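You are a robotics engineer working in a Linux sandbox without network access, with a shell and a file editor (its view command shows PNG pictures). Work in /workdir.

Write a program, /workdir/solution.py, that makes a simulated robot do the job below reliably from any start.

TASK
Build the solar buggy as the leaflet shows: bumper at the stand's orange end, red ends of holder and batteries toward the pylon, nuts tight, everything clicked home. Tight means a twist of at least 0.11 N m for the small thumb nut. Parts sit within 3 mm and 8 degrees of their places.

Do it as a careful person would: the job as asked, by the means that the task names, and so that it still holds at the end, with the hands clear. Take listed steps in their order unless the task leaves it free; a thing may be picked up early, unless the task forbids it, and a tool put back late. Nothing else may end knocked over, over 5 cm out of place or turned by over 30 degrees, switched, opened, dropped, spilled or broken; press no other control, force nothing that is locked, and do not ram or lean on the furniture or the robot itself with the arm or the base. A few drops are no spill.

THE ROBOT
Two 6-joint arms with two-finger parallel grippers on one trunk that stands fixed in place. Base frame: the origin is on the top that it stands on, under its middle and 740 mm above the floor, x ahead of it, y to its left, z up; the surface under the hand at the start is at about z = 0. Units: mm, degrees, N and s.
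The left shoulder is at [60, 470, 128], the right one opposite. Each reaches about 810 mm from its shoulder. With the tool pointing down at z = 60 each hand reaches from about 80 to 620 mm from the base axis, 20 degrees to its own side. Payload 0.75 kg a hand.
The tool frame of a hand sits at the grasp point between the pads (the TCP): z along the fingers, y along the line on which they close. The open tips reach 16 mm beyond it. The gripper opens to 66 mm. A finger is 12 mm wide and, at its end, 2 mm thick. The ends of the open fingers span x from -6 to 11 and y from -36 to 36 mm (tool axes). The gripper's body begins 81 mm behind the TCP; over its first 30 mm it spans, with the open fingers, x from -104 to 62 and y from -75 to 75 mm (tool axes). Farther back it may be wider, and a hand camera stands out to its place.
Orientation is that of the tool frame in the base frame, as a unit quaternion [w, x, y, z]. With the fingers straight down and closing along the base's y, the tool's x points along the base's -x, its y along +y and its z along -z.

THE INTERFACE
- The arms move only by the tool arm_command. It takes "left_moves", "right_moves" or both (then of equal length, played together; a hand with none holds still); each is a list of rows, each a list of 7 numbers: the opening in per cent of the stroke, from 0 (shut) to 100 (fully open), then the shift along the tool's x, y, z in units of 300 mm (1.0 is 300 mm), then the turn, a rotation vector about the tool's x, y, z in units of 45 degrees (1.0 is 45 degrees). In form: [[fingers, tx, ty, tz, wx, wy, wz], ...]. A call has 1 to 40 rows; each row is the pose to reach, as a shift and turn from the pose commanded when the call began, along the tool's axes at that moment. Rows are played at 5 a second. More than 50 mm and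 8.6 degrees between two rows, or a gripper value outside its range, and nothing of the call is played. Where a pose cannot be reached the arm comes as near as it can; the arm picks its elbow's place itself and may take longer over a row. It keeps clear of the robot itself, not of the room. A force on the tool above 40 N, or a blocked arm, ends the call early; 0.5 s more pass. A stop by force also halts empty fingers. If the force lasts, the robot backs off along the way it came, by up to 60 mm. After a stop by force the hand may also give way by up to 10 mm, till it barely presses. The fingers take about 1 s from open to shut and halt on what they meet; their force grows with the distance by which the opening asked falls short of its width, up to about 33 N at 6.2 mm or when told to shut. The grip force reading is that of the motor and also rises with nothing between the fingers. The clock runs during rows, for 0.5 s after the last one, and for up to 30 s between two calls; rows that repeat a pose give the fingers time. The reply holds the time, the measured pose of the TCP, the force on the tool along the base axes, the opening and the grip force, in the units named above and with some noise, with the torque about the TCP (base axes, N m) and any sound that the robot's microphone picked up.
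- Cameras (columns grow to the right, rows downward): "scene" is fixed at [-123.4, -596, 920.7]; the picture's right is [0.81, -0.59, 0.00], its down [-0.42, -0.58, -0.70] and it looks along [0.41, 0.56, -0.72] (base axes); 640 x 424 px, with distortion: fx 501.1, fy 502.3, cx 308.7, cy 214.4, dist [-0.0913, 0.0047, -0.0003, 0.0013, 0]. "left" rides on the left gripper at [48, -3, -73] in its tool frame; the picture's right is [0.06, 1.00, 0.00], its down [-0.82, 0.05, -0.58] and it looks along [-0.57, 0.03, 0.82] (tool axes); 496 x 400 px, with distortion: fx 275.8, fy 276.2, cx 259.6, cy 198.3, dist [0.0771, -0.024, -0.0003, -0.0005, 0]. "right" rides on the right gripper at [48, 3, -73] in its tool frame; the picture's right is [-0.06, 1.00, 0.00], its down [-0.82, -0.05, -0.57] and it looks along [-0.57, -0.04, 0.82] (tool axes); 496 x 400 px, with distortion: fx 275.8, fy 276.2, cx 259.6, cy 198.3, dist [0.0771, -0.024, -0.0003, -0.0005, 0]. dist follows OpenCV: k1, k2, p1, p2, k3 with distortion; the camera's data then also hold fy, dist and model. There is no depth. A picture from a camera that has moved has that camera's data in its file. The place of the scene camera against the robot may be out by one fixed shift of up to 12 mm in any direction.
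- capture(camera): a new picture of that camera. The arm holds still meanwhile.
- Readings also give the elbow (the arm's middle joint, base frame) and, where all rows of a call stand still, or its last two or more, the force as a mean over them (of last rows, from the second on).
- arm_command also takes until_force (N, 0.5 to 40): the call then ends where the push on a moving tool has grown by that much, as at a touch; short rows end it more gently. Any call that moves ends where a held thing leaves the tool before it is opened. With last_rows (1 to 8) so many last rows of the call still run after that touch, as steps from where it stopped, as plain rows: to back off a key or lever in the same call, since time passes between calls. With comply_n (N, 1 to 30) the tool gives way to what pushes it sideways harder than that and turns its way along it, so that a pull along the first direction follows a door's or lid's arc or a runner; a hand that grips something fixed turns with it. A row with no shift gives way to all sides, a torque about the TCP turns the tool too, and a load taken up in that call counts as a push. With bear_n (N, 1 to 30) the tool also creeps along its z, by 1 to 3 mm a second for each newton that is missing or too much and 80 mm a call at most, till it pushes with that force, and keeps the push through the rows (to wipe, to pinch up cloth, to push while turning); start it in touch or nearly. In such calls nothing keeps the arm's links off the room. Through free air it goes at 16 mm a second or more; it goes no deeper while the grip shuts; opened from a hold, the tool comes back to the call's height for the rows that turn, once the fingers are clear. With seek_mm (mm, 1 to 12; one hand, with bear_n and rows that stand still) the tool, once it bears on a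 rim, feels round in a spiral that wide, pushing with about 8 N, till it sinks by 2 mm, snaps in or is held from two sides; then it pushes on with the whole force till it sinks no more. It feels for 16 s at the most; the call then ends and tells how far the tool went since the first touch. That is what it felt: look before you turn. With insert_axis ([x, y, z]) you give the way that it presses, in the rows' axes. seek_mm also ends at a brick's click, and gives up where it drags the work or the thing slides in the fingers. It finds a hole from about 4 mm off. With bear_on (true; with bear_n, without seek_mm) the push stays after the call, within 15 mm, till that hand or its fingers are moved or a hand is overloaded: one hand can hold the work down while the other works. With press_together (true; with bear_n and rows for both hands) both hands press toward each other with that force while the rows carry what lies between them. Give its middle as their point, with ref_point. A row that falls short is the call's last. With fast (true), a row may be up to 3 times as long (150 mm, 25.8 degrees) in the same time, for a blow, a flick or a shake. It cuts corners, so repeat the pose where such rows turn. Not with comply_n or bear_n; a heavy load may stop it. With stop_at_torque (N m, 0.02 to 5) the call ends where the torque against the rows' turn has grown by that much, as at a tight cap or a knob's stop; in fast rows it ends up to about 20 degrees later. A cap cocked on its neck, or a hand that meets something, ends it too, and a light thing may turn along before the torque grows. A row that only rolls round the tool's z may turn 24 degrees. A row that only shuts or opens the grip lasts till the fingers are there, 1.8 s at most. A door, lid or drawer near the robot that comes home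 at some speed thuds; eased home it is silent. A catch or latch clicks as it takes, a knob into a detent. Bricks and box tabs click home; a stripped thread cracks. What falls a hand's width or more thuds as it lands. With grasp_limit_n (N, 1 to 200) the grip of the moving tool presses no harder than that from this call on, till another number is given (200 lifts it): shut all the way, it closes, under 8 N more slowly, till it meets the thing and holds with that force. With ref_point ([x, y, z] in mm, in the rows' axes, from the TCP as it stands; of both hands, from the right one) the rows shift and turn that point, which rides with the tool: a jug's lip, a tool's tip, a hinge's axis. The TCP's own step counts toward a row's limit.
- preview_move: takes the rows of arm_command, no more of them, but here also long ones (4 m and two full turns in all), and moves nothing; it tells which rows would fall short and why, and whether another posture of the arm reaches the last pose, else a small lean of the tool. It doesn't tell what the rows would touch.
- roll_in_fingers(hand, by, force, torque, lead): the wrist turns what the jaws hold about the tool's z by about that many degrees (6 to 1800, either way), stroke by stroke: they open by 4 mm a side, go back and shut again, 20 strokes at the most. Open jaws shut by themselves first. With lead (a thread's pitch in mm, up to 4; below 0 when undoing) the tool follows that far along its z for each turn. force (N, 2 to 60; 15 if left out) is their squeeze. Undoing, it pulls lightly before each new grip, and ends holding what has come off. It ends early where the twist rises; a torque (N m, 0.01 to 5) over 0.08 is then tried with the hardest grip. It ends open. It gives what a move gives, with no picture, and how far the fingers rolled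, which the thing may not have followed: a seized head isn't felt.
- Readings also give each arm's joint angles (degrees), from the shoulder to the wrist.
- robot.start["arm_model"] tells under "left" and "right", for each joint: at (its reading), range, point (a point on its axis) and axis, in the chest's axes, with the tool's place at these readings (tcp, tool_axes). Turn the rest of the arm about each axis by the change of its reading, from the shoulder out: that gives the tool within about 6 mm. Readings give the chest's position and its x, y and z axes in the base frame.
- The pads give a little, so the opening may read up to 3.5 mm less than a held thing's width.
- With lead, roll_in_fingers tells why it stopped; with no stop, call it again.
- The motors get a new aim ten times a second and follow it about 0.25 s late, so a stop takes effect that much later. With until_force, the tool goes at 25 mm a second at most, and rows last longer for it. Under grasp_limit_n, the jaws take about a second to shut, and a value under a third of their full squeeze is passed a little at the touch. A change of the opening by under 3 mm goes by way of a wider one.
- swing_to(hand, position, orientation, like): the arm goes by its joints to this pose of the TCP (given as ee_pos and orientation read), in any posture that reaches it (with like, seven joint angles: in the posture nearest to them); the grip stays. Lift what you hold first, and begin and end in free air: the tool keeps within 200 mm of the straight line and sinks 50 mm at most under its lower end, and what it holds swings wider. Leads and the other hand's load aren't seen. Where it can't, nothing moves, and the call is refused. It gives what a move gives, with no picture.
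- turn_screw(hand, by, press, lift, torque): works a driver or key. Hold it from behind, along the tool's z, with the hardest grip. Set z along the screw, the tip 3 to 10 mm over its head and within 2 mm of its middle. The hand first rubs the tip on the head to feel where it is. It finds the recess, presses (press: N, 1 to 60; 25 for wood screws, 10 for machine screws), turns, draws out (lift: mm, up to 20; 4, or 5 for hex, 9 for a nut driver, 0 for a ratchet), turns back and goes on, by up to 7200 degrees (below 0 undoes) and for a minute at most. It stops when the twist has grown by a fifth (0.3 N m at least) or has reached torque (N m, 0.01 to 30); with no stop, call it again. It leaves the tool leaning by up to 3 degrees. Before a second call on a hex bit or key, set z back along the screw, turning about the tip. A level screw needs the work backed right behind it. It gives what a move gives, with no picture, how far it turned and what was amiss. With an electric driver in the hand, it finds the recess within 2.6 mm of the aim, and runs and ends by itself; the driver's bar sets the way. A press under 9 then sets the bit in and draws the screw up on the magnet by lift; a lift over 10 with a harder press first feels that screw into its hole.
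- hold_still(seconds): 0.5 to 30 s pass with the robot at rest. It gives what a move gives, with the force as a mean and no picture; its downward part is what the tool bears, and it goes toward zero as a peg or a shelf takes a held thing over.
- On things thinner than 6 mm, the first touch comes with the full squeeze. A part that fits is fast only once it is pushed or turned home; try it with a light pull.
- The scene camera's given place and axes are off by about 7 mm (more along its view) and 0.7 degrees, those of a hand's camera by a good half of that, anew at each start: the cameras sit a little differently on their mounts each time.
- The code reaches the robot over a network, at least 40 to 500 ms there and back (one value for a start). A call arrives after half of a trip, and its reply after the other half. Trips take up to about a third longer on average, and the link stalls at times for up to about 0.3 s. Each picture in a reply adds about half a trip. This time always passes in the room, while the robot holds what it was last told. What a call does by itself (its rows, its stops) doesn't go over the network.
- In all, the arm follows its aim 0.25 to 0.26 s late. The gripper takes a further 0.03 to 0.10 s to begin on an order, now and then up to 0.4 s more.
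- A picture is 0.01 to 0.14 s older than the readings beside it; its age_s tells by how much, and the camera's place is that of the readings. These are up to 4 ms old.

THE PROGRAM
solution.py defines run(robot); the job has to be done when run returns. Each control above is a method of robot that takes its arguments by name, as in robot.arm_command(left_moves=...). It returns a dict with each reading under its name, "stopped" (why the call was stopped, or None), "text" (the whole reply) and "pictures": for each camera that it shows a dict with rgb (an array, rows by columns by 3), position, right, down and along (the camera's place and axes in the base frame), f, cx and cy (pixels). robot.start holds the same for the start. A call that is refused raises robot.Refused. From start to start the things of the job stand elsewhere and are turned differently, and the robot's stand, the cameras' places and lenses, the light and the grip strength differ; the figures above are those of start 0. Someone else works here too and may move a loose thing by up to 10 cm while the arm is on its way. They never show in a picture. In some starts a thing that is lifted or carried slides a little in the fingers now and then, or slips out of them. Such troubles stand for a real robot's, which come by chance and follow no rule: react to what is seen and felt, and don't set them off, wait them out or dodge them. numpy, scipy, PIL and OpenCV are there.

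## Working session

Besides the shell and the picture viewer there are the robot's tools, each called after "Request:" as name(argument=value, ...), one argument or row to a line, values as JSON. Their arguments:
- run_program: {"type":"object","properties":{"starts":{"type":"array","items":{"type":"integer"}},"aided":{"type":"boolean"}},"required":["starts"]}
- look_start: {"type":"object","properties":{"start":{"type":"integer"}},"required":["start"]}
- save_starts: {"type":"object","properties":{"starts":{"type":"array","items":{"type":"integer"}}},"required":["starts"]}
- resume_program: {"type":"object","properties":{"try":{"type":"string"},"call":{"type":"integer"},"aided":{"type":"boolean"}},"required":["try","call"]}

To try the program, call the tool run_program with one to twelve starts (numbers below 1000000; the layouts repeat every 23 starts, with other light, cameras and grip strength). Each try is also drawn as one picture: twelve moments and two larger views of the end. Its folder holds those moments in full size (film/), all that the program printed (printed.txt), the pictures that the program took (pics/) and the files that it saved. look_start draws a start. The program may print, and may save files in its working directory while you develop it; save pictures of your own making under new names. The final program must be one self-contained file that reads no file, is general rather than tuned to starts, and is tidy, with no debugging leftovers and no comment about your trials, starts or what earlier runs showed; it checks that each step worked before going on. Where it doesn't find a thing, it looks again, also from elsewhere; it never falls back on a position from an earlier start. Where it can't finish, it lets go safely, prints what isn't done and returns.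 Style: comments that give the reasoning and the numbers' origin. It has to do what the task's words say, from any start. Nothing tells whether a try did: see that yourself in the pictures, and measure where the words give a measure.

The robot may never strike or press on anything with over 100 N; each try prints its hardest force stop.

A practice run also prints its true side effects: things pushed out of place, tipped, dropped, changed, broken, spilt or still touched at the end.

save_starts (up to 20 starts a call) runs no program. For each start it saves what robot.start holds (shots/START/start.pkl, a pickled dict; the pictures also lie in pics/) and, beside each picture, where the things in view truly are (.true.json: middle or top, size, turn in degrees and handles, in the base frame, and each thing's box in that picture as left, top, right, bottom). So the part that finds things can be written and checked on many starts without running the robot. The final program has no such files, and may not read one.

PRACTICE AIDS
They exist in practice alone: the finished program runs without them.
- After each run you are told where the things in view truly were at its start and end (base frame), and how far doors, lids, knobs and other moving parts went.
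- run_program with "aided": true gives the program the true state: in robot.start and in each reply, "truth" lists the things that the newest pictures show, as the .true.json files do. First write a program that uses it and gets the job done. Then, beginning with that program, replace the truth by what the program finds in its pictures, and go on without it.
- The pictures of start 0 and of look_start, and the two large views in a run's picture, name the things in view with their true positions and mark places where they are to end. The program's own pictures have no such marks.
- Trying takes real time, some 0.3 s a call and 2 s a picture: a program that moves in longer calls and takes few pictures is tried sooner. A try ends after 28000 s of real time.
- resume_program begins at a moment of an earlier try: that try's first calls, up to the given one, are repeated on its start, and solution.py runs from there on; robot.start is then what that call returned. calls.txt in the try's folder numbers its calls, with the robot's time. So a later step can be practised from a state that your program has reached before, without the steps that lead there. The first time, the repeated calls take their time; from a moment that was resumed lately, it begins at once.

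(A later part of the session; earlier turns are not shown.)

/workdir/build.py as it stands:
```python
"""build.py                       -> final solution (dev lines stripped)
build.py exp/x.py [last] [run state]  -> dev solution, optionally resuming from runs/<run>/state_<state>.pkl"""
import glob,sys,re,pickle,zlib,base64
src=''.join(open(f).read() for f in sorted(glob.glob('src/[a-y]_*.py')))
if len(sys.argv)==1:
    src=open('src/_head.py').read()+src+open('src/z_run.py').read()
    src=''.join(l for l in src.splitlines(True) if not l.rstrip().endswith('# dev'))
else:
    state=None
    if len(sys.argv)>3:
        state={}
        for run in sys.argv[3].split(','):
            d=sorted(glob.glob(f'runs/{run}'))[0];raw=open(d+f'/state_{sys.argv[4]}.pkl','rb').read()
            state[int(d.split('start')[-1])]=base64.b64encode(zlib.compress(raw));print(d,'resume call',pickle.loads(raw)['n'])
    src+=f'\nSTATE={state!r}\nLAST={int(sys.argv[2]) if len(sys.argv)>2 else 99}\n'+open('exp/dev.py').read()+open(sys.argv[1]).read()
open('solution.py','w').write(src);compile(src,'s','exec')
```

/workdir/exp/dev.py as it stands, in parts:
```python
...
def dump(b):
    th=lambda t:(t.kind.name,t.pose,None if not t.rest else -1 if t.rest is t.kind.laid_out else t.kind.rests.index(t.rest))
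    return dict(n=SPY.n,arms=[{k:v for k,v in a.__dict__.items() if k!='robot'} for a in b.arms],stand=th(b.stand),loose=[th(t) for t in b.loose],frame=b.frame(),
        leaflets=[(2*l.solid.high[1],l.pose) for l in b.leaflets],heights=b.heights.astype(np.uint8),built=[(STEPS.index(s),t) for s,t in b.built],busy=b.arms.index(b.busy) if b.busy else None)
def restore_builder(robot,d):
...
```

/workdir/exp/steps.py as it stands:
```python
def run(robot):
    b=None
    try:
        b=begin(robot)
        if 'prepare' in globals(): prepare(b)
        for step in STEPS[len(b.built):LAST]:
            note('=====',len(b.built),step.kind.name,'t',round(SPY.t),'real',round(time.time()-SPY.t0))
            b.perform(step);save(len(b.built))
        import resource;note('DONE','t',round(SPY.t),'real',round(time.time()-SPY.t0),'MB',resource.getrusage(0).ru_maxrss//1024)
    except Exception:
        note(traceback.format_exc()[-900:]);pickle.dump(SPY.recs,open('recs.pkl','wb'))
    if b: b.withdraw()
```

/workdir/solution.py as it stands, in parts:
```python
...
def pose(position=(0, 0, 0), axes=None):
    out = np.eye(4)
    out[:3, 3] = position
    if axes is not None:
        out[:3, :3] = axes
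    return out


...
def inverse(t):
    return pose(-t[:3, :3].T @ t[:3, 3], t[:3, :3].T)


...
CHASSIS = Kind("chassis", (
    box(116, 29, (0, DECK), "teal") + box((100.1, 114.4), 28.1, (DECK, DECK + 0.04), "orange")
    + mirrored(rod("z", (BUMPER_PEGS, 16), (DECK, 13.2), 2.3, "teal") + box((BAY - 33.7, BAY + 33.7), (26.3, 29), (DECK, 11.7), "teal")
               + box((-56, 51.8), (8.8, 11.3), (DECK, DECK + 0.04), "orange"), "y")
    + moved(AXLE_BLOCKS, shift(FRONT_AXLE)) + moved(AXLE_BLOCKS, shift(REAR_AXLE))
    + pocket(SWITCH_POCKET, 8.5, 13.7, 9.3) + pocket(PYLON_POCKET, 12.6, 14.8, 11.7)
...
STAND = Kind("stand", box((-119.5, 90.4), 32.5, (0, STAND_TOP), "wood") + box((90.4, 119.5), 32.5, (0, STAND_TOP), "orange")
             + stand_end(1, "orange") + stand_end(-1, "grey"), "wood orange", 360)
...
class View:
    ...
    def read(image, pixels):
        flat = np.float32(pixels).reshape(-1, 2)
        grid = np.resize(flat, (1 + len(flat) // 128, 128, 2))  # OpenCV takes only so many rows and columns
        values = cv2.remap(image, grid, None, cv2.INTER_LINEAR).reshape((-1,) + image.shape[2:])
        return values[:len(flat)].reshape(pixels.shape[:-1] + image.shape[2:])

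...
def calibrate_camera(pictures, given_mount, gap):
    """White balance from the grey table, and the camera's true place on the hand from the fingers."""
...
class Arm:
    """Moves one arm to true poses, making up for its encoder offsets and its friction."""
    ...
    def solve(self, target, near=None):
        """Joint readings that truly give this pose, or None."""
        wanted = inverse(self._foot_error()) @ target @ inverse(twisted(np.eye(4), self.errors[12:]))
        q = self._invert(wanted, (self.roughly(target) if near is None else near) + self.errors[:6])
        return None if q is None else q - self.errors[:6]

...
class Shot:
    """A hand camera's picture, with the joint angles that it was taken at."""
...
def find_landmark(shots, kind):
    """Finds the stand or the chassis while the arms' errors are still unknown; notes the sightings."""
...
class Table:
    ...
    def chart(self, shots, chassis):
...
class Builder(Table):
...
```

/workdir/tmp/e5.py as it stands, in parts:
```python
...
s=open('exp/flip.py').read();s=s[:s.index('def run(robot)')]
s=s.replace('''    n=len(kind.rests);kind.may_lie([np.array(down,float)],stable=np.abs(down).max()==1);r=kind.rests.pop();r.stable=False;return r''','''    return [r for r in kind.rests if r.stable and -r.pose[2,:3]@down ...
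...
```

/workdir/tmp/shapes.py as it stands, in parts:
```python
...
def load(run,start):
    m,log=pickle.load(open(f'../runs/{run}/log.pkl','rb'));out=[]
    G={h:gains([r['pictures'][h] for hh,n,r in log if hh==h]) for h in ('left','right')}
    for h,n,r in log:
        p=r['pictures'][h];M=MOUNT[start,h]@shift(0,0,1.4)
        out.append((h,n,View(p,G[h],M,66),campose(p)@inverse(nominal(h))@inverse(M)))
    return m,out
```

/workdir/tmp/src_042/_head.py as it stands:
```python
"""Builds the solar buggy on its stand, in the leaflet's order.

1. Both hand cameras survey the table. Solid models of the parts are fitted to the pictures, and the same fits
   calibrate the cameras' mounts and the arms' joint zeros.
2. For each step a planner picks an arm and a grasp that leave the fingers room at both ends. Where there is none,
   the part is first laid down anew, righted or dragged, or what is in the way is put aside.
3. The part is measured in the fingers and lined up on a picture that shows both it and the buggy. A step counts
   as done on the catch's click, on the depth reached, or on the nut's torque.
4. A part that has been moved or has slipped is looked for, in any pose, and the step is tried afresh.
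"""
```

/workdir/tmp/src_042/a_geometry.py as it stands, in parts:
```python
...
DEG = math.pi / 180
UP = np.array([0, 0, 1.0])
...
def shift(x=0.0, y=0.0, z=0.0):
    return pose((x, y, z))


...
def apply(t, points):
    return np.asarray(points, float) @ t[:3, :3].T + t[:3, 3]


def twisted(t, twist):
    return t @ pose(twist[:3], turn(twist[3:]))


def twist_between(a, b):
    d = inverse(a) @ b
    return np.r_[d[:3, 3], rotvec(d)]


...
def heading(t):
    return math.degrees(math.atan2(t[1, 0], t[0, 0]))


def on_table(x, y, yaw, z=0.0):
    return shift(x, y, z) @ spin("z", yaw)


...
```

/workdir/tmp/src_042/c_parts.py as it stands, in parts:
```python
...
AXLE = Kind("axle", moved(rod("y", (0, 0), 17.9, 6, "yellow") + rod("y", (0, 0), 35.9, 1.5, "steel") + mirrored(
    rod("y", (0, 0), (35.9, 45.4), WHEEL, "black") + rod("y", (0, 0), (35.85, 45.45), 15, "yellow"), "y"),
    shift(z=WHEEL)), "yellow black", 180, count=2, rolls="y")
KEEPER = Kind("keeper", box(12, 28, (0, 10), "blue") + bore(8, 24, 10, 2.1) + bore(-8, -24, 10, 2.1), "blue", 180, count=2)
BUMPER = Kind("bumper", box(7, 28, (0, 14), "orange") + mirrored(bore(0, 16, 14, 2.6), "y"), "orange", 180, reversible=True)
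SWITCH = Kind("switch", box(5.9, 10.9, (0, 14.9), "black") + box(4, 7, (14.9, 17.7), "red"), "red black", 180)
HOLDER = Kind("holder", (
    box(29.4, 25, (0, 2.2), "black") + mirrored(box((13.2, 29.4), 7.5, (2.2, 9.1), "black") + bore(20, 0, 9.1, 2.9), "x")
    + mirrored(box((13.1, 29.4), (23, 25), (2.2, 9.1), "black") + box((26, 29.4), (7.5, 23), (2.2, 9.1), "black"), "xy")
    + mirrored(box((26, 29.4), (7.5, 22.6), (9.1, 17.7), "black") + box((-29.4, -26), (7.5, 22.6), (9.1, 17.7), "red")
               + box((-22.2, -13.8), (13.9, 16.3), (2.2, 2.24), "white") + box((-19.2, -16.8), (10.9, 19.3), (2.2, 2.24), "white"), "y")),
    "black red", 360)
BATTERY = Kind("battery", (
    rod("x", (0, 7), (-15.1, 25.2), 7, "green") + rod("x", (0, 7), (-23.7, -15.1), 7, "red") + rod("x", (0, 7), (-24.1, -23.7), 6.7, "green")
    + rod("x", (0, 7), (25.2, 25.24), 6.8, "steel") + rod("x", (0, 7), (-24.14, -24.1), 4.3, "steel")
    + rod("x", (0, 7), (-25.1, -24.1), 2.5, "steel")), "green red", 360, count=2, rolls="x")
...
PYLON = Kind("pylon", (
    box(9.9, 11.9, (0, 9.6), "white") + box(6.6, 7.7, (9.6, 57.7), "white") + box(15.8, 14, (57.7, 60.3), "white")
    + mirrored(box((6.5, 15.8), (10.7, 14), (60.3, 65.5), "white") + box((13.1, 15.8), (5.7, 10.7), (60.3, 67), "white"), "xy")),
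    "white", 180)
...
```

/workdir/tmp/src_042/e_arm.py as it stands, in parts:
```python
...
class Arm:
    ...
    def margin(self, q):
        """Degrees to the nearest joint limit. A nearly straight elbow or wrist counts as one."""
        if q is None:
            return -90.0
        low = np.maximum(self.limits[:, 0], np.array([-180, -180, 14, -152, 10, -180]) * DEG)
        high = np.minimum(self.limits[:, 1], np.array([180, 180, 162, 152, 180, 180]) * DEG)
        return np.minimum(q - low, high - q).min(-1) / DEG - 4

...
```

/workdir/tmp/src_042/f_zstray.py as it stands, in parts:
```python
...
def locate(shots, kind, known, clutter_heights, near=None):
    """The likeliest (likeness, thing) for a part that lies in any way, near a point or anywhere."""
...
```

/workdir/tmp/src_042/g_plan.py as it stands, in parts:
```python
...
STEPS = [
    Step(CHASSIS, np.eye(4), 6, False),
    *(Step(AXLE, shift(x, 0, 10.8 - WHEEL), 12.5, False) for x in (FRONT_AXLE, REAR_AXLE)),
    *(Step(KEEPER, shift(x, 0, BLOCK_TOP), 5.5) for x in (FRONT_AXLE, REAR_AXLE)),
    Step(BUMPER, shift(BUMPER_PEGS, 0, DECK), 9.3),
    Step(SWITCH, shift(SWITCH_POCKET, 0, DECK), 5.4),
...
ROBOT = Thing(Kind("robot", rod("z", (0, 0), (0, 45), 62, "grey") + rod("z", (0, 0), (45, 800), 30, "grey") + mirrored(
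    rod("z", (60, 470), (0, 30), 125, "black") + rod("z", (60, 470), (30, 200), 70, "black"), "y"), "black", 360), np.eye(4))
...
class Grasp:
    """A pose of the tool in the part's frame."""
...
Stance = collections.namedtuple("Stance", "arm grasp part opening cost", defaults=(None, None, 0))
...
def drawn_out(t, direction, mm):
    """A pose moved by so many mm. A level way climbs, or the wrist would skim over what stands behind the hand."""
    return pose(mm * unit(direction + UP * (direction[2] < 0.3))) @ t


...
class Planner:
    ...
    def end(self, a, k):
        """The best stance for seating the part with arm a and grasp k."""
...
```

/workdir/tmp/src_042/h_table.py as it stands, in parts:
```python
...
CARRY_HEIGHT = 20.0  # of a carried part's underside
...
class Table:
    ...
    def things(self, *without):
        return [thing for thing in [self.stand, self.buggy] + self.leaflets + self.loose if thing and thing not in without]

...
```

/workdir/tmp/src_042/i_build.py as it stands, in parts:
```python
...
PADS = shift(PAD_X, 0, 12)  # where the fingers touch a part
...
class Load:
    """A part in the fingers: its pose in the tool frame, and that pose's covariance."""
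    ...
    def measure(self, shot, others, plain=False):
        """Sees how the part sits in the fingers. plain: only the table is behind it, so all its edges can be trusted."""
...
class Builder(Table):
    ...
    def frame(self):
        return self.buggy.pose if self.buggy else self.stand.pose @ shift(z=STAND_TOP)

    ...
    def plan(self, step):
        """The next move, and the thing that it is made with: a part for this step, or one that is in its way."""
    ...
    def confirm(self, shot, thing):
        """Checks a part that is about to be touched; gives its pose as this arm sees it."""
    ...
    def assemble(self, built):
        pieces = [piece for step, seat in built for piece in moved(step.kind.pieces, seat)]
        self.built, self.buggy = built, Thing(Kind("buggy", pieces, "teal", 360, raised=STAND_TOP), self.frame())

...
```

```bash
cd /workdir; cat tmp/data.py | head -50; cat runs/042_start142/pics/427_left.json; grep -n "class Shot" -A62 src/f_world.py | cut -c1-200; cat exp/dev.py | head -60
```

```text
from core import *
def nominal(h):
    s=1 if h=='left' else -1
    return pose([47.7,-2.85*s,-73.2],Rotation.from_matrix(np.array([[0.06*s,0.9982,0],[-0.8169,0.049*s,-0.5746],[-0.5736,0.0347*s,0.8184]]).T).as_matrix())
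class Rb:
    def __init__(s,k): s.start=pickle.load(open(f'/workdir/shots/{k}/start.pkl','rb'))
def loadpic(f):
    p=json.load(open(f[:-4]+'.json'));p['rgb']=cv2.imread(f)[:,:,::-1].copy()
    for k in ('position','right','down','along'):p[k]=np.array(p[k])
    return p
def survey(k):
    rb=Rb(k)
    if k>=10: return rb,pickle.load(open(f'/workdir/runs/013_start{k}/log.pkl','rb'))[1]
    arms={n:Arm(rb,n) for n in ('left','right')};log=[]
    for f in sorted(glob.glob(f'/workdir/runs/012_start{k}/pics/*.png'))[3:]:
        h='left' if 'left' in f else 'right';p=loadpic(f)
        log.append((h,arms[h].solve(campose(p)@inverse(nominal(h))),p))
    return rb,log
def truth(k):
    out=[]
    for f in glob.glob(f'/workdir/shots/{k}/**/*.true.json',recursive=True):
        j=json.load(open(f))
        for t in (j if isinstance(j,list) else j.get('things',j)):
            if not any(o['name']==t['name'] and o['centre']==t['centre'] for o in out): out.append(t)
    return out
if __name__=='__main__':
    print(truth(0)[:3]);print([len(truth(k)) for k in range(20)])
    ims=[]
    for k in range(0,20):
        rb,log=survey(k)
        best=[]
        for h,q,p in log:
            r=p['rgb'].astype(float);m=((r[...,2]>r[...,1]*1.5)&(r[...,0]>r[...,1]*1.25)&(r[...,2]>50)).astype(np.uint8)
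            n,l,s,c=cv2.connectedComponentsWithStats(m)
            if n>1:
                i=1+s[1:,4].argmax();x,y,w,hh,a=s[i]
                if x>5 and y>5 and x+w<490 and y+hh<395: best.append((a,p['rgb'][max(0,y-8):y+hh+8,max(0,x-8):x+w+8]))
        best.sort(key=lambda b:-b[0]);im=best[0][1][::-1,::-1,::-1];s=300/max(im.shape);ims.append(cv2.resize(im,None,fx=s,fy=s,interpolation=cv2.INTER_CUBIC))
    mont(ims[:18],'m.png',6)
NAMES={'buggy chassis':'chassis','wheel axle':'axle','panel spacer':'spacer','roof panel':'panel','buggy motor':'motor','axle keeper':'keeper','bumper':'bumper','twin cell holder':'holder','solar battery':'battery','switch block':'switch','small thumb nut':'nut','motor pylon':'pylon','saddle clip':'clip'}
KINDS={k.name:k for k in PARTS+[STAND]}
def truepose(t):
    k=KINDS[NAMES[t['name']]];yaw=t['yaw']+{'motor':90}.get(k.name,0)
    T=on_table(*t["centre"][:2],yaw)@k.rests[0].pose
    return k,(T@shift(3.8) if k.name=='motor' else T)
{"position": [642.2, 227.5, 118.9], "right": [-0.0453, -0.9985, 0.03], "down": [-0.8878, 0.0541, 0.4569], "along": [-0.4579, -0.006, -0.889], "f": 275.8, "cx": 259.6, "cy": 198.3, "fy": 276.2, "dist": [0.0771, -0.024, -0.0003, -0.0005, 0], "model": "radial", "age_s": 0.043}36:class Shot:
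37-    """A hand camera's picture, with the joint angles that it was taken at."""
38-
39-    def __init__(self, arm, q, gap, picture):
40-        self.arm, self.q, self.gap = arm, q, gap
41-        self.view = View(picture, arm.gains, inverse(arm.mount), gap)
42-        self.twist = np.zeros(6)
43-        self.sightings = []
44-        self.n = SPY and SPY.n  # dev
45-
46-    def tool(self):
47-        return twisted(self.arm.tool(self.q), self.twist)
48-
49-    def camera(self):
50-        return self.tool() @ self.arm.mount
51-
52-    def project(self, points):
53-        """Pixels of points in the base frame, and which of them are in view."""
54-        seen = apply(inverse(self.camera()), points)
55-        pixels = self.view.pixels(seen)
56-        return pixels, self.view.is_free(pixels) & (np.abs(seen[..., :2]).max(-1) < 1.1 * seen[..., 2])
57-
58-    def share_in_view(self, thing):
59-        corners = apply(thing.pose, (thing.solid.corners + 0.2 * thing.solid.middle) / 1.2)
60-        return self.project(corners)[1].mean()
61-
62-    def scene(self, things, near=None):
63-        """The things as seen from this camera; with near, only those in line with that one."""
64-        to_camera = inverse(self.camera())
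65-
66-        def overlaps(a, b):
67-            to_a, to_b = apply(to_camera, a.centre()), apply(to_camera, b.centre())
68-            sizes = a.solid.radius / np.linalg.norm(to_a) + b.solid.radius / np.linalg.norm(to_b)
69-            return a is not b and angle_between(to_a, to_b) * DEG < 1.2 * sizes
70-        return [(thing.solid, to_camera @ thing.pose) for thing in things if near is None or overlaps(thing, near)]
71-
72-    def covered(self, things, margin=2, paint=None):
73-        """Mask of the pixels that these things take up, or those pieces of them that can show a paint."""
74-        mask = np.zeros_like(self.view.free)
75-        for solid, t in self.scene(things):
76-            chosen = np.isin(solid.paints, [PAINT_INDEX[paint], PAINT_INDEX["print"]]) if paint else slice(None)
77-            for corners in apply(t, solid.corners).reshape(-1, 8, 3)[chosen]:
78-                if corners[:, 2].min() > 10:
79-                    cv2.fillConvexPoly(mask, cv2.convexHull(self.view.pixels(corners).round().astype(np.int32)), 1)
80-        return cv2.dilate(mask, np.ones((2 * margin + 1,) * 2, np.uint8)) > 0
81-
82-    def on_plane(self, pixels, z):
83-        """Where the pixels' rays meet the level plane at z, and the area there that each covers."""
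84-        camera, rays = self.camera(), self.view.rays(pixels)
85-        down = np.maximum(-(rays @ camera[2, :3]), 0.05)
86-        reach = (camera[2, 3] - z) / down
87-        return apply(camera, rays * reach[:, None]), (reach / self.view.focal[0]) ** 2 * rays[:, 2] ** 3 / down
88-
89-    def window(self, solid, t, margin=3, most=900):
90-        """An even sample of the free pixels around a solid."""
91-        corners = self.view.pixels(apply(t, solid.corners))
92-        low = np.maximum(corners.min(0) - margin, 0).astype(int)
93-        high = np.minimum(corners.max(0) + margin, self.view.free.shape[::-1]).astype(int)
94-        step = max(1, math.ceil(math.sqrt(np.prod(np.maximum(high - low, 0)) / most)))
95-        v, u = (k.ravel() for k in np.mgrid[low[1]:max(high[1], low[1]):step, low[0]:max(high[0], low[0]):step])
96-        free = self.view.free[v, u] > 0
97-        return u[free], v[free]
98-

import os,pickle,time,zlib,base64,traceback
np.set_printoptions(precision=2,suppress=True,linewidth=250)
class Spy:
    def __init__(s,robot,n=0):
        s.robot,s.n,s.start,s.Refused,s.t,s.recs=robot,n,robot.start,robot.Refused,0,[];s.truth=[];s.log=open('log.txt','w');s.raw=open('raw.txt','w');s.t0=time.time()
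    def __getattr__(s,name):
        def call(**k):
            r=getattr(s.robot,name)(**k);s.n+=1;s.truth=r.get('truth') or s.truth;s.t=r.get('time_s',s.t)
            if name!='capture':
                o={a:b for a,b in k.items() if not a.endswith('_moves')}
                s.raw.write(f"#{s.n} {name} {o} {[(a,len(b),np.round(b[-1],3).tolist()) for a,b in k.items() if a.endswith('_moves')]}\n{r.get('text')}\n");s.raw.flush()
                odd={a:b for a,b in r.items() if not a.startswith(('left','right','chest','time_s','text','pictures','truth')) and b}
                if r.get('stopped') or r.get('heard'): note('   !',r.get('heard') or '',(r.get('stopped') or '')[:150])
            return r
        return call
SPY=None
def fmt(v):
    return f'{v:.2f}' if isinstance(v,(float,np.floating)) else str(np.round(v,2)+0) if isinstance(v,np.ndarray) else str(v)
def note(*a,**k):
    if SPY is None: return
    SPY.log.write(f'{SPY.n} '+' '.join(map(fmt,a))+'\n');SPY.log.flush()
    if k:
        if 'shot' in k: s=k.pop('shot');k.update(arm=s.arm.name,q=s.q,gap=s.gap)
        SPY.recs.append(dict(k,n=SPY.n,what=a[0],built=len(B.built),kind=STEPS[min(len(B.built),len(STEPS)-1)].kind.name))
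ALLK={k.name:k for k in PARTS+[STAND]}
def dump(b):
    th=lambda t:(t.kind.name,t.pose,None if not t.rest else -1 if t.rest is t.kind.laid_out else t.kind.rests.index(t.rest))
    return dict(n=SPY.n,arms=[{k:v for k,v in a.__dict__.items() if k!='robot'} for a in b.arms],stand=th(b.stand),loose=[th(t) for t in b.loose],frame=b.frame(),
        leaflets=[(2*l.solid.high[1],l.pose) for l in b.leaflets],heights=b.heights.astype(np.uint8),built=[(STEPS.index(s),t) for s,t in b.built],busy=b.arms.index(b.busy) if b.busy else None)
def restore_builder(robot,d):
    b=Builder.__new__(Builder);b.robot=robot;b.arms=[]
    for v in d['arms']:
        a=Arm.__new__(Arm);a.__dict__.update(v);a.robot=robot;a.clicked=a.popped=False;b.arms.append(a)
    th=lambda n,p,r:Thing(ALLK[n],p,None if r is None else ALLK[n].laid_out if r<0 or (r==0 and n=='panel' and p[2,3]>6) else ALLK[n].rests[r])
    b.stand=th(*d['stand']);b.loose=[th(*x) for x in d['loose']];b.leaflets=[Thing(leaflet(w),p) for w,p in d['leaflets']]
    b.heights=d['heights'].astype(np.float32);b.layers=Room.layered(b.heights);b.built=[];b.buggy=None;b.busy=None if d['busy'] is None else b.arms[d['busy']]
    b.load=b.last_seen=None;b.tried=[]
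    if d['built']: b.assemble([(STEPS[i],STEPS[i].seat) if isinstance(i,int) else (STEPS[i[0]],i[1]) for i in d['built']])
    if b.buggy: b.buggy.pose=d['frame']
    return b
def save(name):
    pickle.dump(dump(B),open(f'state_{name}.pkl','wb'));pickle.dump(SPY.recs,open('recs.pkl','wb'))
def begin(robot):
    global SPY,B
    if STATE:
        d=pickle.loads(zlib.decompress(base64.b64decode(STATE[int(os.getcwd().split('start')[-1].split('_')[0])] if len(STATE)>1 else list(STATE.values())[0])));SPY=Spy(robot,d['n']);B=restore_builder(SPY,d)
    else:
        SPY=Spy(robot);B=Builder(SPY);B.survey();save(0)
        note('chart',[(t.kind.name,*t.pose[:2,3].round().astype(int).tolist()) for t in B.loose])
    return B
```

```bash
cd /workdir; python3 build.py exp/steps.py 99; cp solution.py tmp/dev_sol.py; cp tmp/solution_042.py solution.py; cd tmp; cat > r142.py <<'EOF'
import glob,json,pickle,sys
exec(open('/workdir/tmp/dev_sol.py').read().split('\ndef run(robot)')[0])
def loadpic(f):
    p=json.load(open(f[:-4]+'.json'));p['rgb']=cv2.imread(f)[:,:,::-1].copy()
    for k in ('position','right','down','along'):p[k]=np.array(p[k])
    return p
def campose(p): return pose(p['position'],Rotation.from_matrix(np.array([p['right'],p['down'],p['along']]).T).as_matrix())
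class Rb:
    def __init__(s,k): s.start=pickle.load(open(f'/workdir/shots/{k}/start.pkl','rb'))
D='/workdir/runs/042_start142/pics/'
rb=Rb(142);raw={n:Arm(rb,n) for n in ('left','right')}
def qof(f):
    h='left' if 'left' in f else 'right';p=loadpic(f);return h,raw[h].solve(campose(p)@inverse(raw[h].mount)),p
def note(*a,**k): print(*map(fmt,a))
if __name__=='__main__':
    b=Builder(rb);fs=sorted(glob.glob(D+'*.png'))[3:25];shots=[]
    for arm in b.arms:
        taken=[qof(f)[1:] for f in fs if arm.name in f];print(len(taken))
        arm.gains,arm.mount,_=calibrate_camera([p for _,p in taken],arm.mount,66);shots+=[Shot(arm,q,66,p) for q,p in taken]
    b.stand,ch=(find_landmark(shots,k) for k in (STAND,CHASSIS));b.chart(shots,ch)
    class S:n=0
    SPY=S;pickle.dump(dump(b),open('s142.pkl','wb'));print([(t.kind.name,t.pose[:2,3].round()) for t in b.loose])
EOF
export OMP_NUM_THREADS=1 OPENBLAS_NUM_THREADS=1; time python3 r142.py
```

```text
11
11
[('chassis', array([480., -25.])), ('axle', array([297., 148.])), ('axle', array([202.,  52.])), ('panel', array([ 476., -215.])), ('propeller', array([ 382., -470.])), ('keeper', array([570., 326.])), ('keeper', array([165., 162.])), ('holder', array([675., 191.])), ('battery', array([506., 366.])), ('battery', array([393.,  59.])), ('bumper', array([342., 217.])), ('spacer', array([ 281., -239.])), ('spacer', array([223., -73.])), ('nut', array([ 384., -200.])), ('nut', array([ 364., -340.])), ('clip', array([ 239., -336.])), ('switch', array([ 232., -131.])), ('pylon', array([ 400., -134.])), ('motor', array([ 315., -351.]))]
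real	0m39.432s
user	0m38.452s
sys	0m0.457s
```

```bash
cd /workdir/tmp; cat > r142b.py <<'EOF'
from r142 import *
import r142
b=restore_builder(rb,pickle.load(open('s142.pkl','rb')))
b.assemble([(s,s.seat) for s in STEPS[:7]])
b.loose=[t for t in b.loose if t.kind not in (CHASSIS,AXLE,KEEPER,BUMPER,SWITCH)]
for t in b.loose:
    if t.kind is BATTERY and t.pose[1,3]<100: t.pose=on_table(209,19,120)
    if t.kind is PYLON: t.pose=on_table(190,-420,0)
arm=b.arms[0];b.busy=arm
def shot(n,gap=66):
    h,q,p=qof(D+f'{n}_left.png');return Shot(arm,q,gap,p)
old=[t for t in b.loose if t.kind is HOLDER][0];b.loose.remove(old)
shots=[shot(n) for n in (396,398,400,402,406,408,410,413)]
lk,th=locate(shots,HOLDER,b.things()+[ROBOT],b.heights,np.array([606,221,9.]));print(lk,th.pose[:3,3],heading(th.pose))
b.loose.append(th);step=STEPS[7]
th,mv=b.plan(step)
print(mv.start.grasp.pinch.frame[:3,3],mv.start.grasp.width,'end',mv.end.arm.name,mv.end.part[:3,3],heading(mv.end.part),mv.goal)
print('planned tool',(mv.start.part@mv.start.grasp.pose).round(2))
s=shot(420,27);print('actual',s.tool().round(2));part=b.confirm(s,th);b.loose.remove(th)
s=shot(427,15);arm.q=s.q;arm.gap=14.5;arm.opening=0
grasp=mv.start.grasp
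load=b.load=Load(arm,grasp,inverse(grasp.pose));load.measure(s,b.things(),plain=True)
tool=shift(z=CARRY_HEIGHT+2)@mv.end.part@inverse(load.pose);print('margin',arm.margin(arm.solve(tool)),arm.solve(tool)/DEG,arm.limits.T/DEG)
held=Stance(arm,Grasp(load.kind,load.grasp.pinch,inverse(load.pose),0));print('fits',held.grasp.fits)
pickle.dump((dump(b) if 0 else None,load.pose,th.pose),open('l142.pkl','wb'))
EOF
export OMP_NUM_THREADS=1 OPENBLAS_NUM_THREADS=1; time python3 r142b.py
```

```text
candidate [611. 231.  18.] [(np.float64(0.64), 0, np.float64(600.0), np.float64(229.0), np.float64(11.0)), (np.float64(0.72), 0, np.float64(601.0), np.float64(229.0), np.float64(9.0))]
candidate [611. 231.  18.] [(np.float64(0.39), 176, np.float64(601.0), np.float64(229.0), np.float64(1.0))]
0.7489380449396474 [600.61 229.22   0.  ] -8.47752913305417
plan holder left seat 6.88 [600.61 229.22] [344.11 -56.93] 27 27 [10. 10.] [11.52  0.   18.66]
[17.5  0.   5.5] 15 end left [344.11 -56.93  23.9 ] -89.98668920745826 seat
planned tool [[  0.97  -0.15   0.17 612.01]
 [ -0.15  -0.99  -0.03 227.52]
 [  0.17   0.    -0.98  18.66]
 [  0.     0.     0.     1.  ]]
actual [[  0.97  -0.15   0.17 607.28]
 [ -0.14  -0.99  -0.02 228.34]
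 [  0.17  -0.    -0.99  43.2 ]
 [  0.     0.     0.     1.  ]]
hover 0.53 0.36 329 [-1.33 -0.38 -0.19]Traceback (most recent call last):
  File "/workdir/tmp/r142b.py", line 19, in <module>
    s=shot(420,27);print('actual',s.tool().round(2));part=b.confirm(s,th);b.loose.remove(th)
                                                          ~~~~~~~~~^^^^^^
  File "<string>", line 2343, in confirm
r142.Trouble: the holder isn't where it was

real	0m5.371s
user	0m5.190s
sys	0m0.111s
```

```bash
cd /workdir/tmp; sed -i 's/^b.loose.append(th);step/th.was_sought=True;b.loose.append(th);step/; s/^s=shot(420,27);/s=shot(418,27);b.confirm(s,th);s=shot(420,27);/' r142b.py; export OMP_NUM_THREADS=1 OPENBLAS_NUM_THREADS=1; time python3 r142b.py
```

```text
candidate [611. 231.  18.] [(np.float64(0.64), 0, np.float64(600.0), np.float64(229.0), np.float64(11.0)), (np.float64(0.72), 0, np.float64(601.0), np.float64(229.0), np.float64(9.0))]
candidate [611. 231.  18.] [(np.float64(0.39), 176, np.float64(601.0), np.float64(229.0), np.float64(1.0))]
0.7489380449396474 [600.61 229.22   0.  ] -8.47752913305417
plan holder left seat 6.88 [600.61 229.22] [344.11 -56.93] 27 27 [10. 10.] [11.52  0.   18.66]
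[17.5  0.   5.5] 15 end left [344.11 -56.93  23.9 ] -89.98668920745826 seat
planned tool [[  0.97  -0.15   0.17 612.01]
 [ -0.15  -0.99  -0.03 227.52]
 [  0.17   0.    -0.98  18.66]
 [  0.     0.     0.     1.  ]]
hover 0.73 0.47 189 [-0.14 -0.23  1.24]
actual [[  0.97  -0.15   0.17 607.28]
 [ -0.14  -0.99  -0.02 228.34]
 [  0.17  -0.    -0.99  43.2 ]
 [  0.     0.     0.     1.  ]]
hover 0.53 0.36 329 [-1.18 -0.17 -0.14]
in hand [0.72 0.72 0.72 0.36 0.5 ] 192 [0.9  0.05 0.29] [ 0.35 -0.6  -1.01]
margin 12.108280629489304 [ 59.97  53.89  35.42   6.97  83.93 149.99] [[-175. -104.    2. -175. -105. -175.]
 [ 175.   70.  178.  175.  126.  175.]]
fits True
real	0m5.261s
user	0m5.115s
sys	0m0.116s
```

```bash
cd /workdir/tmp; cat >> r142b.py <<'EOF'
print('thing',th.pose[:3,3],heading(th.pose))
rng=np.random.default_rng(0)
note=lambda *a,**k:0
for i in range(24):
    held0=inverse(twisted(grasp.pose,np.r_[rng.normal(0,1.5,3)*[1,0,1],rng.normal(0,1.5,3)*DEG]))
    load=Load(arm,grasp,shift(y=-apply(held0,grasp.pinch.frame[:3,3])[1])@held0);load.measure(s,b.things(),plain=True)
    tool=shift(z=CARRY_HEIGHT+2)@mv.end.part@inverse(load.pose)
    t2=drawn_out(mv.end.part,UP,step.lead_in+25)@inverse(load.pose)
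    print('margin',round(arm.margin(arm.solve(t2)),1),Grasp(load.kind,load.grasp.pinch,inverse(load.pose),0).fits)
EOF
export OMP_NUM_THREADS=1 OPENBLAS_NUM_THREADS=1; time python3 r142b.py | tail -50 | paste - - | cut -c1-200
```

```text
fits True	thing [599.29 228.83   0.  ] -8.102348152301293
in hand [0.73 0.72 0.73 0.36 0.46] 195 [1.04 0.03 1.08] [ 0.31 -1.33 -0.51]	margin 12.0 False
in hand [0.51 0.52 0.51 0.5  0.35] 167 [-0.61 -0.01  0.08] [-0.78  1.41 -0.94]	margin -90.0 False
in hand [0.28 0.73 0.73 0.36 0.4 ] 192 [-2.63  0.09 -1.73] [-0.35 -1.37 -1.39]	margin 11.5 False
in hand [0.72 0.72 0.72 0.44 0.29] 197 [1.26 0.11 0.25] [ 1.03 -1.57 -0.81]	margin 13.1 True
in hand [0.5  0.52 0.51 0.51 0.35] 169 [-1.03 -0.03 -0.11] [-0.5   1.73 -0.83]	margin -90.0 False
in hand [0.72 0.72 0.73 0.37 0.52] 193 [-0.46  0.07 -0.12] [ 0.46 -0.22 -0.66]	margin 12.5 False
in hand [0.71 0.72 0.73 0.47 0.48] 200 [-0.22  0.03  1.12] [ 1.1  -2.31  0.92]	margin 13.0 False
in hand [0.36 0.71 0.73 0.44 0.37] 194 [3.33 0.08 0.61] [-0.64  1.64  1.75]	margin 12.3 True
in hand [0.5  0.51 0.52 0.46 0.35] 168 [ 0.62 -0.06  1.25] [-0.94  2.51 -0.21]	margin -90.0 False
in hand [0.71 0.73 0.73 0.39 0.33] 197 [-1.12  0.13  0.56] [ 1.02 -2.2  -2.07]	margin 12.1 False
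in hand [0.69 0.73 0.73 0.34 0.47] 194 [0.38 0.04 2.79] [-0.11 -0.11 -1.33]	margin 11.7 True
in hand [0.5  0.73 0.73 0.46 0.31] 176 [ 3.24 -0.03  1.37] [-1.75 -0.57  0.33]	margin 10.8 True
in hand [0.43 0.5  0.51 0.47 0.36] 181 [ 1.98 -0.35  0.69] [-0.93  2.89 -0.09]	margin -90.0 False
in hand [0.72 0.73 0.73 0.38 0.24] 192 [0.91 0.03 0.51] [ 0.03 -1.1  -2.45]	margin 11.3 False
in hand [0.71 0.73 0.73 0.4  0.52] 200 [-0.97  0.01  0.74] [ 0.94 -1.55  1.2 ]	margin 13.0 False
in hand [0.72 0.72 0.73 0.43 0.49] 195 [ 0.51  0.01 -0.3 ] [-0.53 -0.23  0.57]	margin 11.7 True
in hand [0.69 0.73 0.73 0.45 0.29] 191 [ 1.3  -0.07 -1.7 ] [-1.29  0.14  0.58]	margin 11.5 True
in hand [0.72 0.73 0.72 0.43 0.47] 190 [ 0.63 -0.02  1.31] [-0.83 -1.57  0.09]	margin 11.1 False
in hand [0.72 0.72 0.73 0.36 0.42] 183 [-2.28  0.09 -0.92] [ 0.45 -0.58 -0.72]	margin 11.9 False
in hand [0.44 0.72 0.73 0.41 0.5 ] 196 [2.2  0.04 2.31] [0.64 0.71 0.49]	margin 12.6 True
in hand [0.55 0.72 0.72 0.36 0.34] 183 [ 2.02 -0.04  0.47] [-1.03 -0.83 -1.95]	margin 11.3 True
in hand [0.72 0.72 0.73 0.4  0.32] 184 [-1.45  0.01 -0.63] [-0.59 -2.14 -0.45]	margin 11.3 False
in hand [0.72 0.73 0.73 0.42 0.51] 198 [1.8  0.08 0.26] [0.77 1.52 0.39]	margin 12.9 True
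in hand [0.7  0.73 0.73 0.38 0.52] 198 [-2.2   0.06  0.2 ] [ 0.59  0.14 -0.53]	margin 12.1 False
real	0m9.362s
user	0m8.826s
sys	0m0.238s
```

```bash
cd /workdir/tmp; python3 - <<'EOF'
s=open('r142b.py').read()
s=s.replace("print('margin',round(arm.margin(arm.solve(t2)),1),Grasp(load.kind,load.grasp.pinch,inverse(load.pose),0).fits)",
"tw=twist_between(PADS,load.pose@grasp.pose@PADS);t0=twist_between(PADS,held0@grasp.pose@PADS);print('margin',round(arm.margin(arm.solve(t2)),1),t0[:3].round(1),(t0[3:]/DEG).round(1),'->',tw[:3].round(1),(tw[3:]/DEG).round(1))")
open('r142b.py','w').write(s)
EOF
export OMP_NUM_THREADS=1 OPENBLAS_NUM_THREADS=1; time python3 r142b.py | tail -48 | paste - - | cut -c1-34,78-220; grep -n "^def fit" -A62 ../src/d_vision.py | cut -c1-200 | head -110
```

```text
in hand [0.73 0.72 0.73 0.36 0.46]argin 12.0 [-0. -0. -1.] [-0.2  0.8 -0.5] -> [1.  0.  0.1] [ 0.2 -0.5 -1.1]
in hand [0.51 0.52 0.51 0.5  0.35]]	margin -90.0 [-1.7 -0.4  1. ] [ 1.9  0.9 -0.1] -> [-2.3  0.1  1.1] [ 1.1  2.3 -1. ]
in hand [0.28 0.73 0.73 0.36 0.4 ]]	margin 11.5 [ 3.7 -0.2  1.8] [1.1 0.8 0.5] -> [1.  0.  0.1] [ 0.8 -0.6 -0.9]
in hand [0.72 0.72 0.72 0.44 0.29]argin 13.1 [-0.4  0.4  0.1] [-2.   1.  -0.5] -> [0.8 0.  0.4] [-1.  -0.6 -1.4]
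in hand [0.5  0.52 0.51 0.51 0.35]]	margin -90.0 [-1.2 -0.3  1.1] [ 1.4  0.7 -0.3] -> [-2.2  0.   1. ] [ 0.9  2.4 -1.2]
in hand [0.72 0.72 0.73 0.37 0.52]]	margin 12.5 [1.4 0.1 0.3] [-0.8 -0.3 -0.5] -> [1.  0.  0.1] [-0.3 -0.5 -1.2]
in hand [0.71 0.72 0.73 0.47 0.48]]	margin 13.0 [ 1.3  0.2 -1.3] [-2.2  1.9 -2.3] -> [ 1.2  0.  -0.2] [-1.1 -0.4 -1.4]
in hand [0.36 0.71 0.73 0.44 0.37]argin 12.3 [-2.5 -0.2 -0.3] [ 0.5 -2.2 -2.9] -> [0.9 0.  0.3] [-0.2 -0.6 -1.2]
in hand [0.5  0.51 0.52 0.46 0.35]]	margin -90.0 [-2.7 -0.4 -0.5] [ 1.8  0.  -1. ] -> [-2.1  0.   0.8] [ 0.9  2.5 -1.2]
in hand [0.71 0.73 0.73 0.39 0.33]]	margin 12.1 [ 2.3  0.3 -0.8] [-1.   1.8  1. ] -> [ 1.2  0.  -0.2] [-0.  -0.4 -1.1]
in hand [0.69 0.73 0.73 0.34 0.47]argin 11.7 [ 0.6 -0.1 -2.6] [ 0.7 -0.5  0.4] -> [1.  0.1 0.2] [ 0.6 -0.6 -0.9]
in hand [0.5  0.73 0.73 0.46 0.31]]	margin 10.8 [-2.4 -0.7 -1. ] [ 3.3 -0.1 -1. ] -> [0.9 0.  0.4] [ 1.6 -0.7 -0.7]
in hand [0.43 0.5  0.51 0.47 0.36]]	margin -90.0 [-1.4 -0.4 -2.8] [ 2.   1.  -1.4] -> [ 0.5 -0.3 -2. ] [ 1.   3.9 -1.5]
in hand [0.72 0.73 0.73 0.38 0.24]argin 11.3 [ 0.  -0.1 -0.3] [0.9 0.6 1.6] -> [1.  0.1 0.2] [ 1.  -0.6 -0.8]
in hand [0.71 0.73 0.73 0.4  0.52]]	margin 13.0 [ 2.1  0.1 -1. ] [-1.9  1.1 -2.5] -> [ 1.2 -0.  -0.2] [-1.  -0.4 -1.4]
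in hand [0.72 0.72 0.73 0.43 0.49]]	margin 11.7 [ 0.3 -0.4  0.7] [ 1.1 -0.4 -1.5] -> [0.9 0.1 0.4] [ 0.6 -0.6 -1. ]
in hand [0.69 0.73 0.73 0.45 0.29]]	margin 11.5 [-0.4 -0.6  2. ] [ 2.1 -0.8 -1.5] -> [0.9 0.  0.3] [ 0.8 -0.6 -0.9]
in hand [0.72 0.73 0.72 0.43 0.47]]	margin 11.1 [ 0.4 -0.4 -1.4] [ 1.9  1.1 -0.9] -> [ 1.1  0.  -0.1] [ 1.1 -0.5 -0.8]
in hand [0.72 0.72 0.73 0.36 0.42]]	margin 11.9 [ 3.4 -0.   0.9] [-0.2  0.1 -0.3] -> [ 1.1  0.  -0. ] [ 0.3 -0.5 -1. ]
in hand [0.44 0.72 0.73 0.41 0.5 ]in 12.6 [-1.3  0.1 -2.1] [-1.1 -1.3 -1.7] -> [0.9 0.  0.2] [-0.5 -0.5 -1.3]
in hand [0.55 0.72 0.72 0.36 0.34]]	margin 11.3 [-1.1 -0.4 -0.1] [2.1 0.2 1.2] -> [0.9 0.1 0.3] [ 1.1 -0.7 -0.8]
in hand [0.72 0.72 0.73 0.4  0.32]]	margin 11.3 [ 2.5 -0.4  0.7] [ 1.5  1.6 -0.4] -> [1.  0.1 0.1] [ 1.  -0.6 -0.8]
in hand [0.72 0.73 0.73 0.42 0.51]in 12.9 [-1.   0.2  0.1] [-1.6 -2.1 -1.7] -> [0.8 0.  0.4] [-0.8 -0.6 -1.3]
in hand [0.7  0.73 0.73 0.38 0.52]]	margin 12.1 [ 3.4  0.1 -0.4] [-0.6 -0.6 -0.6] -> [ 1.2  0.  -0.3] [-0.  -0.4 -1.1]
246:def fit(view, solid, guess, covariance, reach=6.0, others=(), prior=None):
247-    """Locates a solid whose picture lies within reach pixels of the guess."""
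248-    t, prior = guess, guess if prior is None else prior
249-    if reach > 2:
250-        outline = Outline.of(view, solid, t, others, 3.0)
251-        outline.keep(slice(None, None, 1 + len(outline.points) // 150))
252-        if len(outline.points) < 5:
253-            return Fit(guess)
254-        t = slid(outline, t, covariance, reach)
255-    for widths in ((2.5, 2.5, 2, 2, 1.5, 1.5), (1.3, 1.1, 1, 0.9, 0.9)):
256-        outline = Outline.of(view, solid, t, others, 3.0 if widths[0] > 2 else 2.0)
257-        if len(outline.points) < 5:
258-            return Fit(guess)
259-        found = align(outline, t, prior, covariance, widths)
260-        t = found.pose
261-    return found
262-
263-
264:def fit_from_afar(view, solid, guess, covariance, reach):
265-    """For large things with many look-alike edges: the strong ones are matched first."""
266-    def strong_edges(t):
267-        outline = Outline.of(view, solid, t)
268-        outline.keep(outline.weights() > 0.9)
269-        outline.keep(slice(None, None, 1 + len(outline.points) // 150))
270-        return outline
271-    outline = strong_edges(guess)
272-    if len(outline.points) < 10:
273-        return Fit(guess)
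274-    t = align(outline, slid(outline, guess, covariance, reach), guess, covariance, (7, 7, 6, 5, 4, 3)).pose
275-    return fit(view, solid, t, covariance, 0, prior=guess)
276-
277-
278-def finger_outline(view, gap, tool_in_camera):
279-    """The edges of both fingers that stand against the background: outer, tip and inner."""
280-    points, tangents = [], []
281-    for side in (-1, 1):
282-        for a, b, runs in (((15.6, 17.0, -19), (8.8, 2.4, 15), 10), ((7.6, 0, 16), (-0.4, 0, 16), 3),
283-                           ((-2.1, 0.2, 14), (-17.6, 4.5, -29), 14)):
284-            a, b = ((np.array(p) + [0, gap / 2, 0]) * [1, side, 1] for p in (a, b))
285-            points.append(a + (np.arange(3 * runs) + 0.5)[:, None] / (3 * runs) * (b - a))
286-            tangents.append(np.tile(unit(b - a) * side, (3 * runs, 1)))
287-    points, tangents = (np.concatenate(v).reshape(-1, 3, 3) for v in (points, tangents))
288-    return Outline(view, points, tangents, np.tile([100.0, 0, 0], (len(points), 1)), tool_in_camera)
289-
290-
291-def calibrate_camera(pictures, given_mount, gap):
292-    """White balance from the grey table, and the camera's true place on the hand from the fingers."""
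293-    colours = np.concatenate([p["rgb"][:140:3, ::3].reshape(-1, 3) for p in pictures]).astype(float) + 1
294-    colours = colours[colours.mean(1) > np.percentile(colours.mean(1), 30)]
295-    gains = 1 / np.median(colours / colours.mean(1)[:, None], 0)
296-    # Only the fingers stay in place from picture to picture, so only they stay sharp.
297-    blend = dict(pictures[0], rgb=np.percentile([p["rgb"] for p in pictures], 70, axis=0))
298-    view, given = View(blend, gains, None, None), inverse(given_mount)
299-    fits = []
300-    for depth in (-12, -8, -4, 0, 4, 8, 12):
301-        t = shift(z=depth) @ given
302-        outline = finger_outline(view, gap, t)
303-        t = shift(*outline.best_shift(30)[0] * t[2, 3] / view.focal) @ t
304-        for widths in ((6, 6, 5, 4, 3), (2, 1.5, 1, 1, 0.9)):
305-            found = align(outline, t, given, spread(6, 0.3), widths)
306-            t = found.pose
307-        fits.append(found)
308-    best = max(fits, key=lambda f: f.quality)
309-    return gains, inverse(best.pose), best.quality
real	0m8.992s
user	0m8.604s
sys	0m0.244s
```

```bash
cd /workdir; python3 - <<'EOF'
import cv2,glob,numpy as np
ims=[]
for s in (135,136,137,138,140,145,149,151,155):
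    fs=sorted(glob.glob(f'runs/042_start{s}/pics/*.png'),key=lambda f:int(f.split('/')[-1].split('_')[0]))
    im=cv2.imread(fs[-1]);cv2.putText(im,str(s),(5,20),0,.7,(0,0,255),2);ims.append(im)
cv2.imwrite('tmp/m.png',np.vstack([np.hstack(ims[i:i+3]) for i in range(0,9,3)]))
ims=[]
for s in (135,136,137,138,140,145,149,151,155):
    im=cv2.imread(f'runs/042_start{s}/film.png')[600:1000,0:640];cv2.putText(im,str(s),(5,20),0,.7,(0,0,255),2);ims.append(im)
print(glob.glob('runs/042_start135/film/*'))
EOF
```

```text
['runs/042_start135/film/03_205s.png', 'runs/042_start135/film/07_921s.png', 'runs/042_start135/film/05_456s.png', 'runs/042_start135/film/09_1406s.png', 'runs/042_start135/film/00_0s.png', 'runs/042_start135/film/06_709s.png', 'runs/042_start135/film/02_121s.png', 'runs/042_start135/film/01_50s.png', 'runs/042_start135/film/04_326s.png', 'runs/042_start135/film/10_1646s.png', 'runs/042_start135/film/11_2005s.png', 'runs/042_start135/film/08_1142s.png']
```

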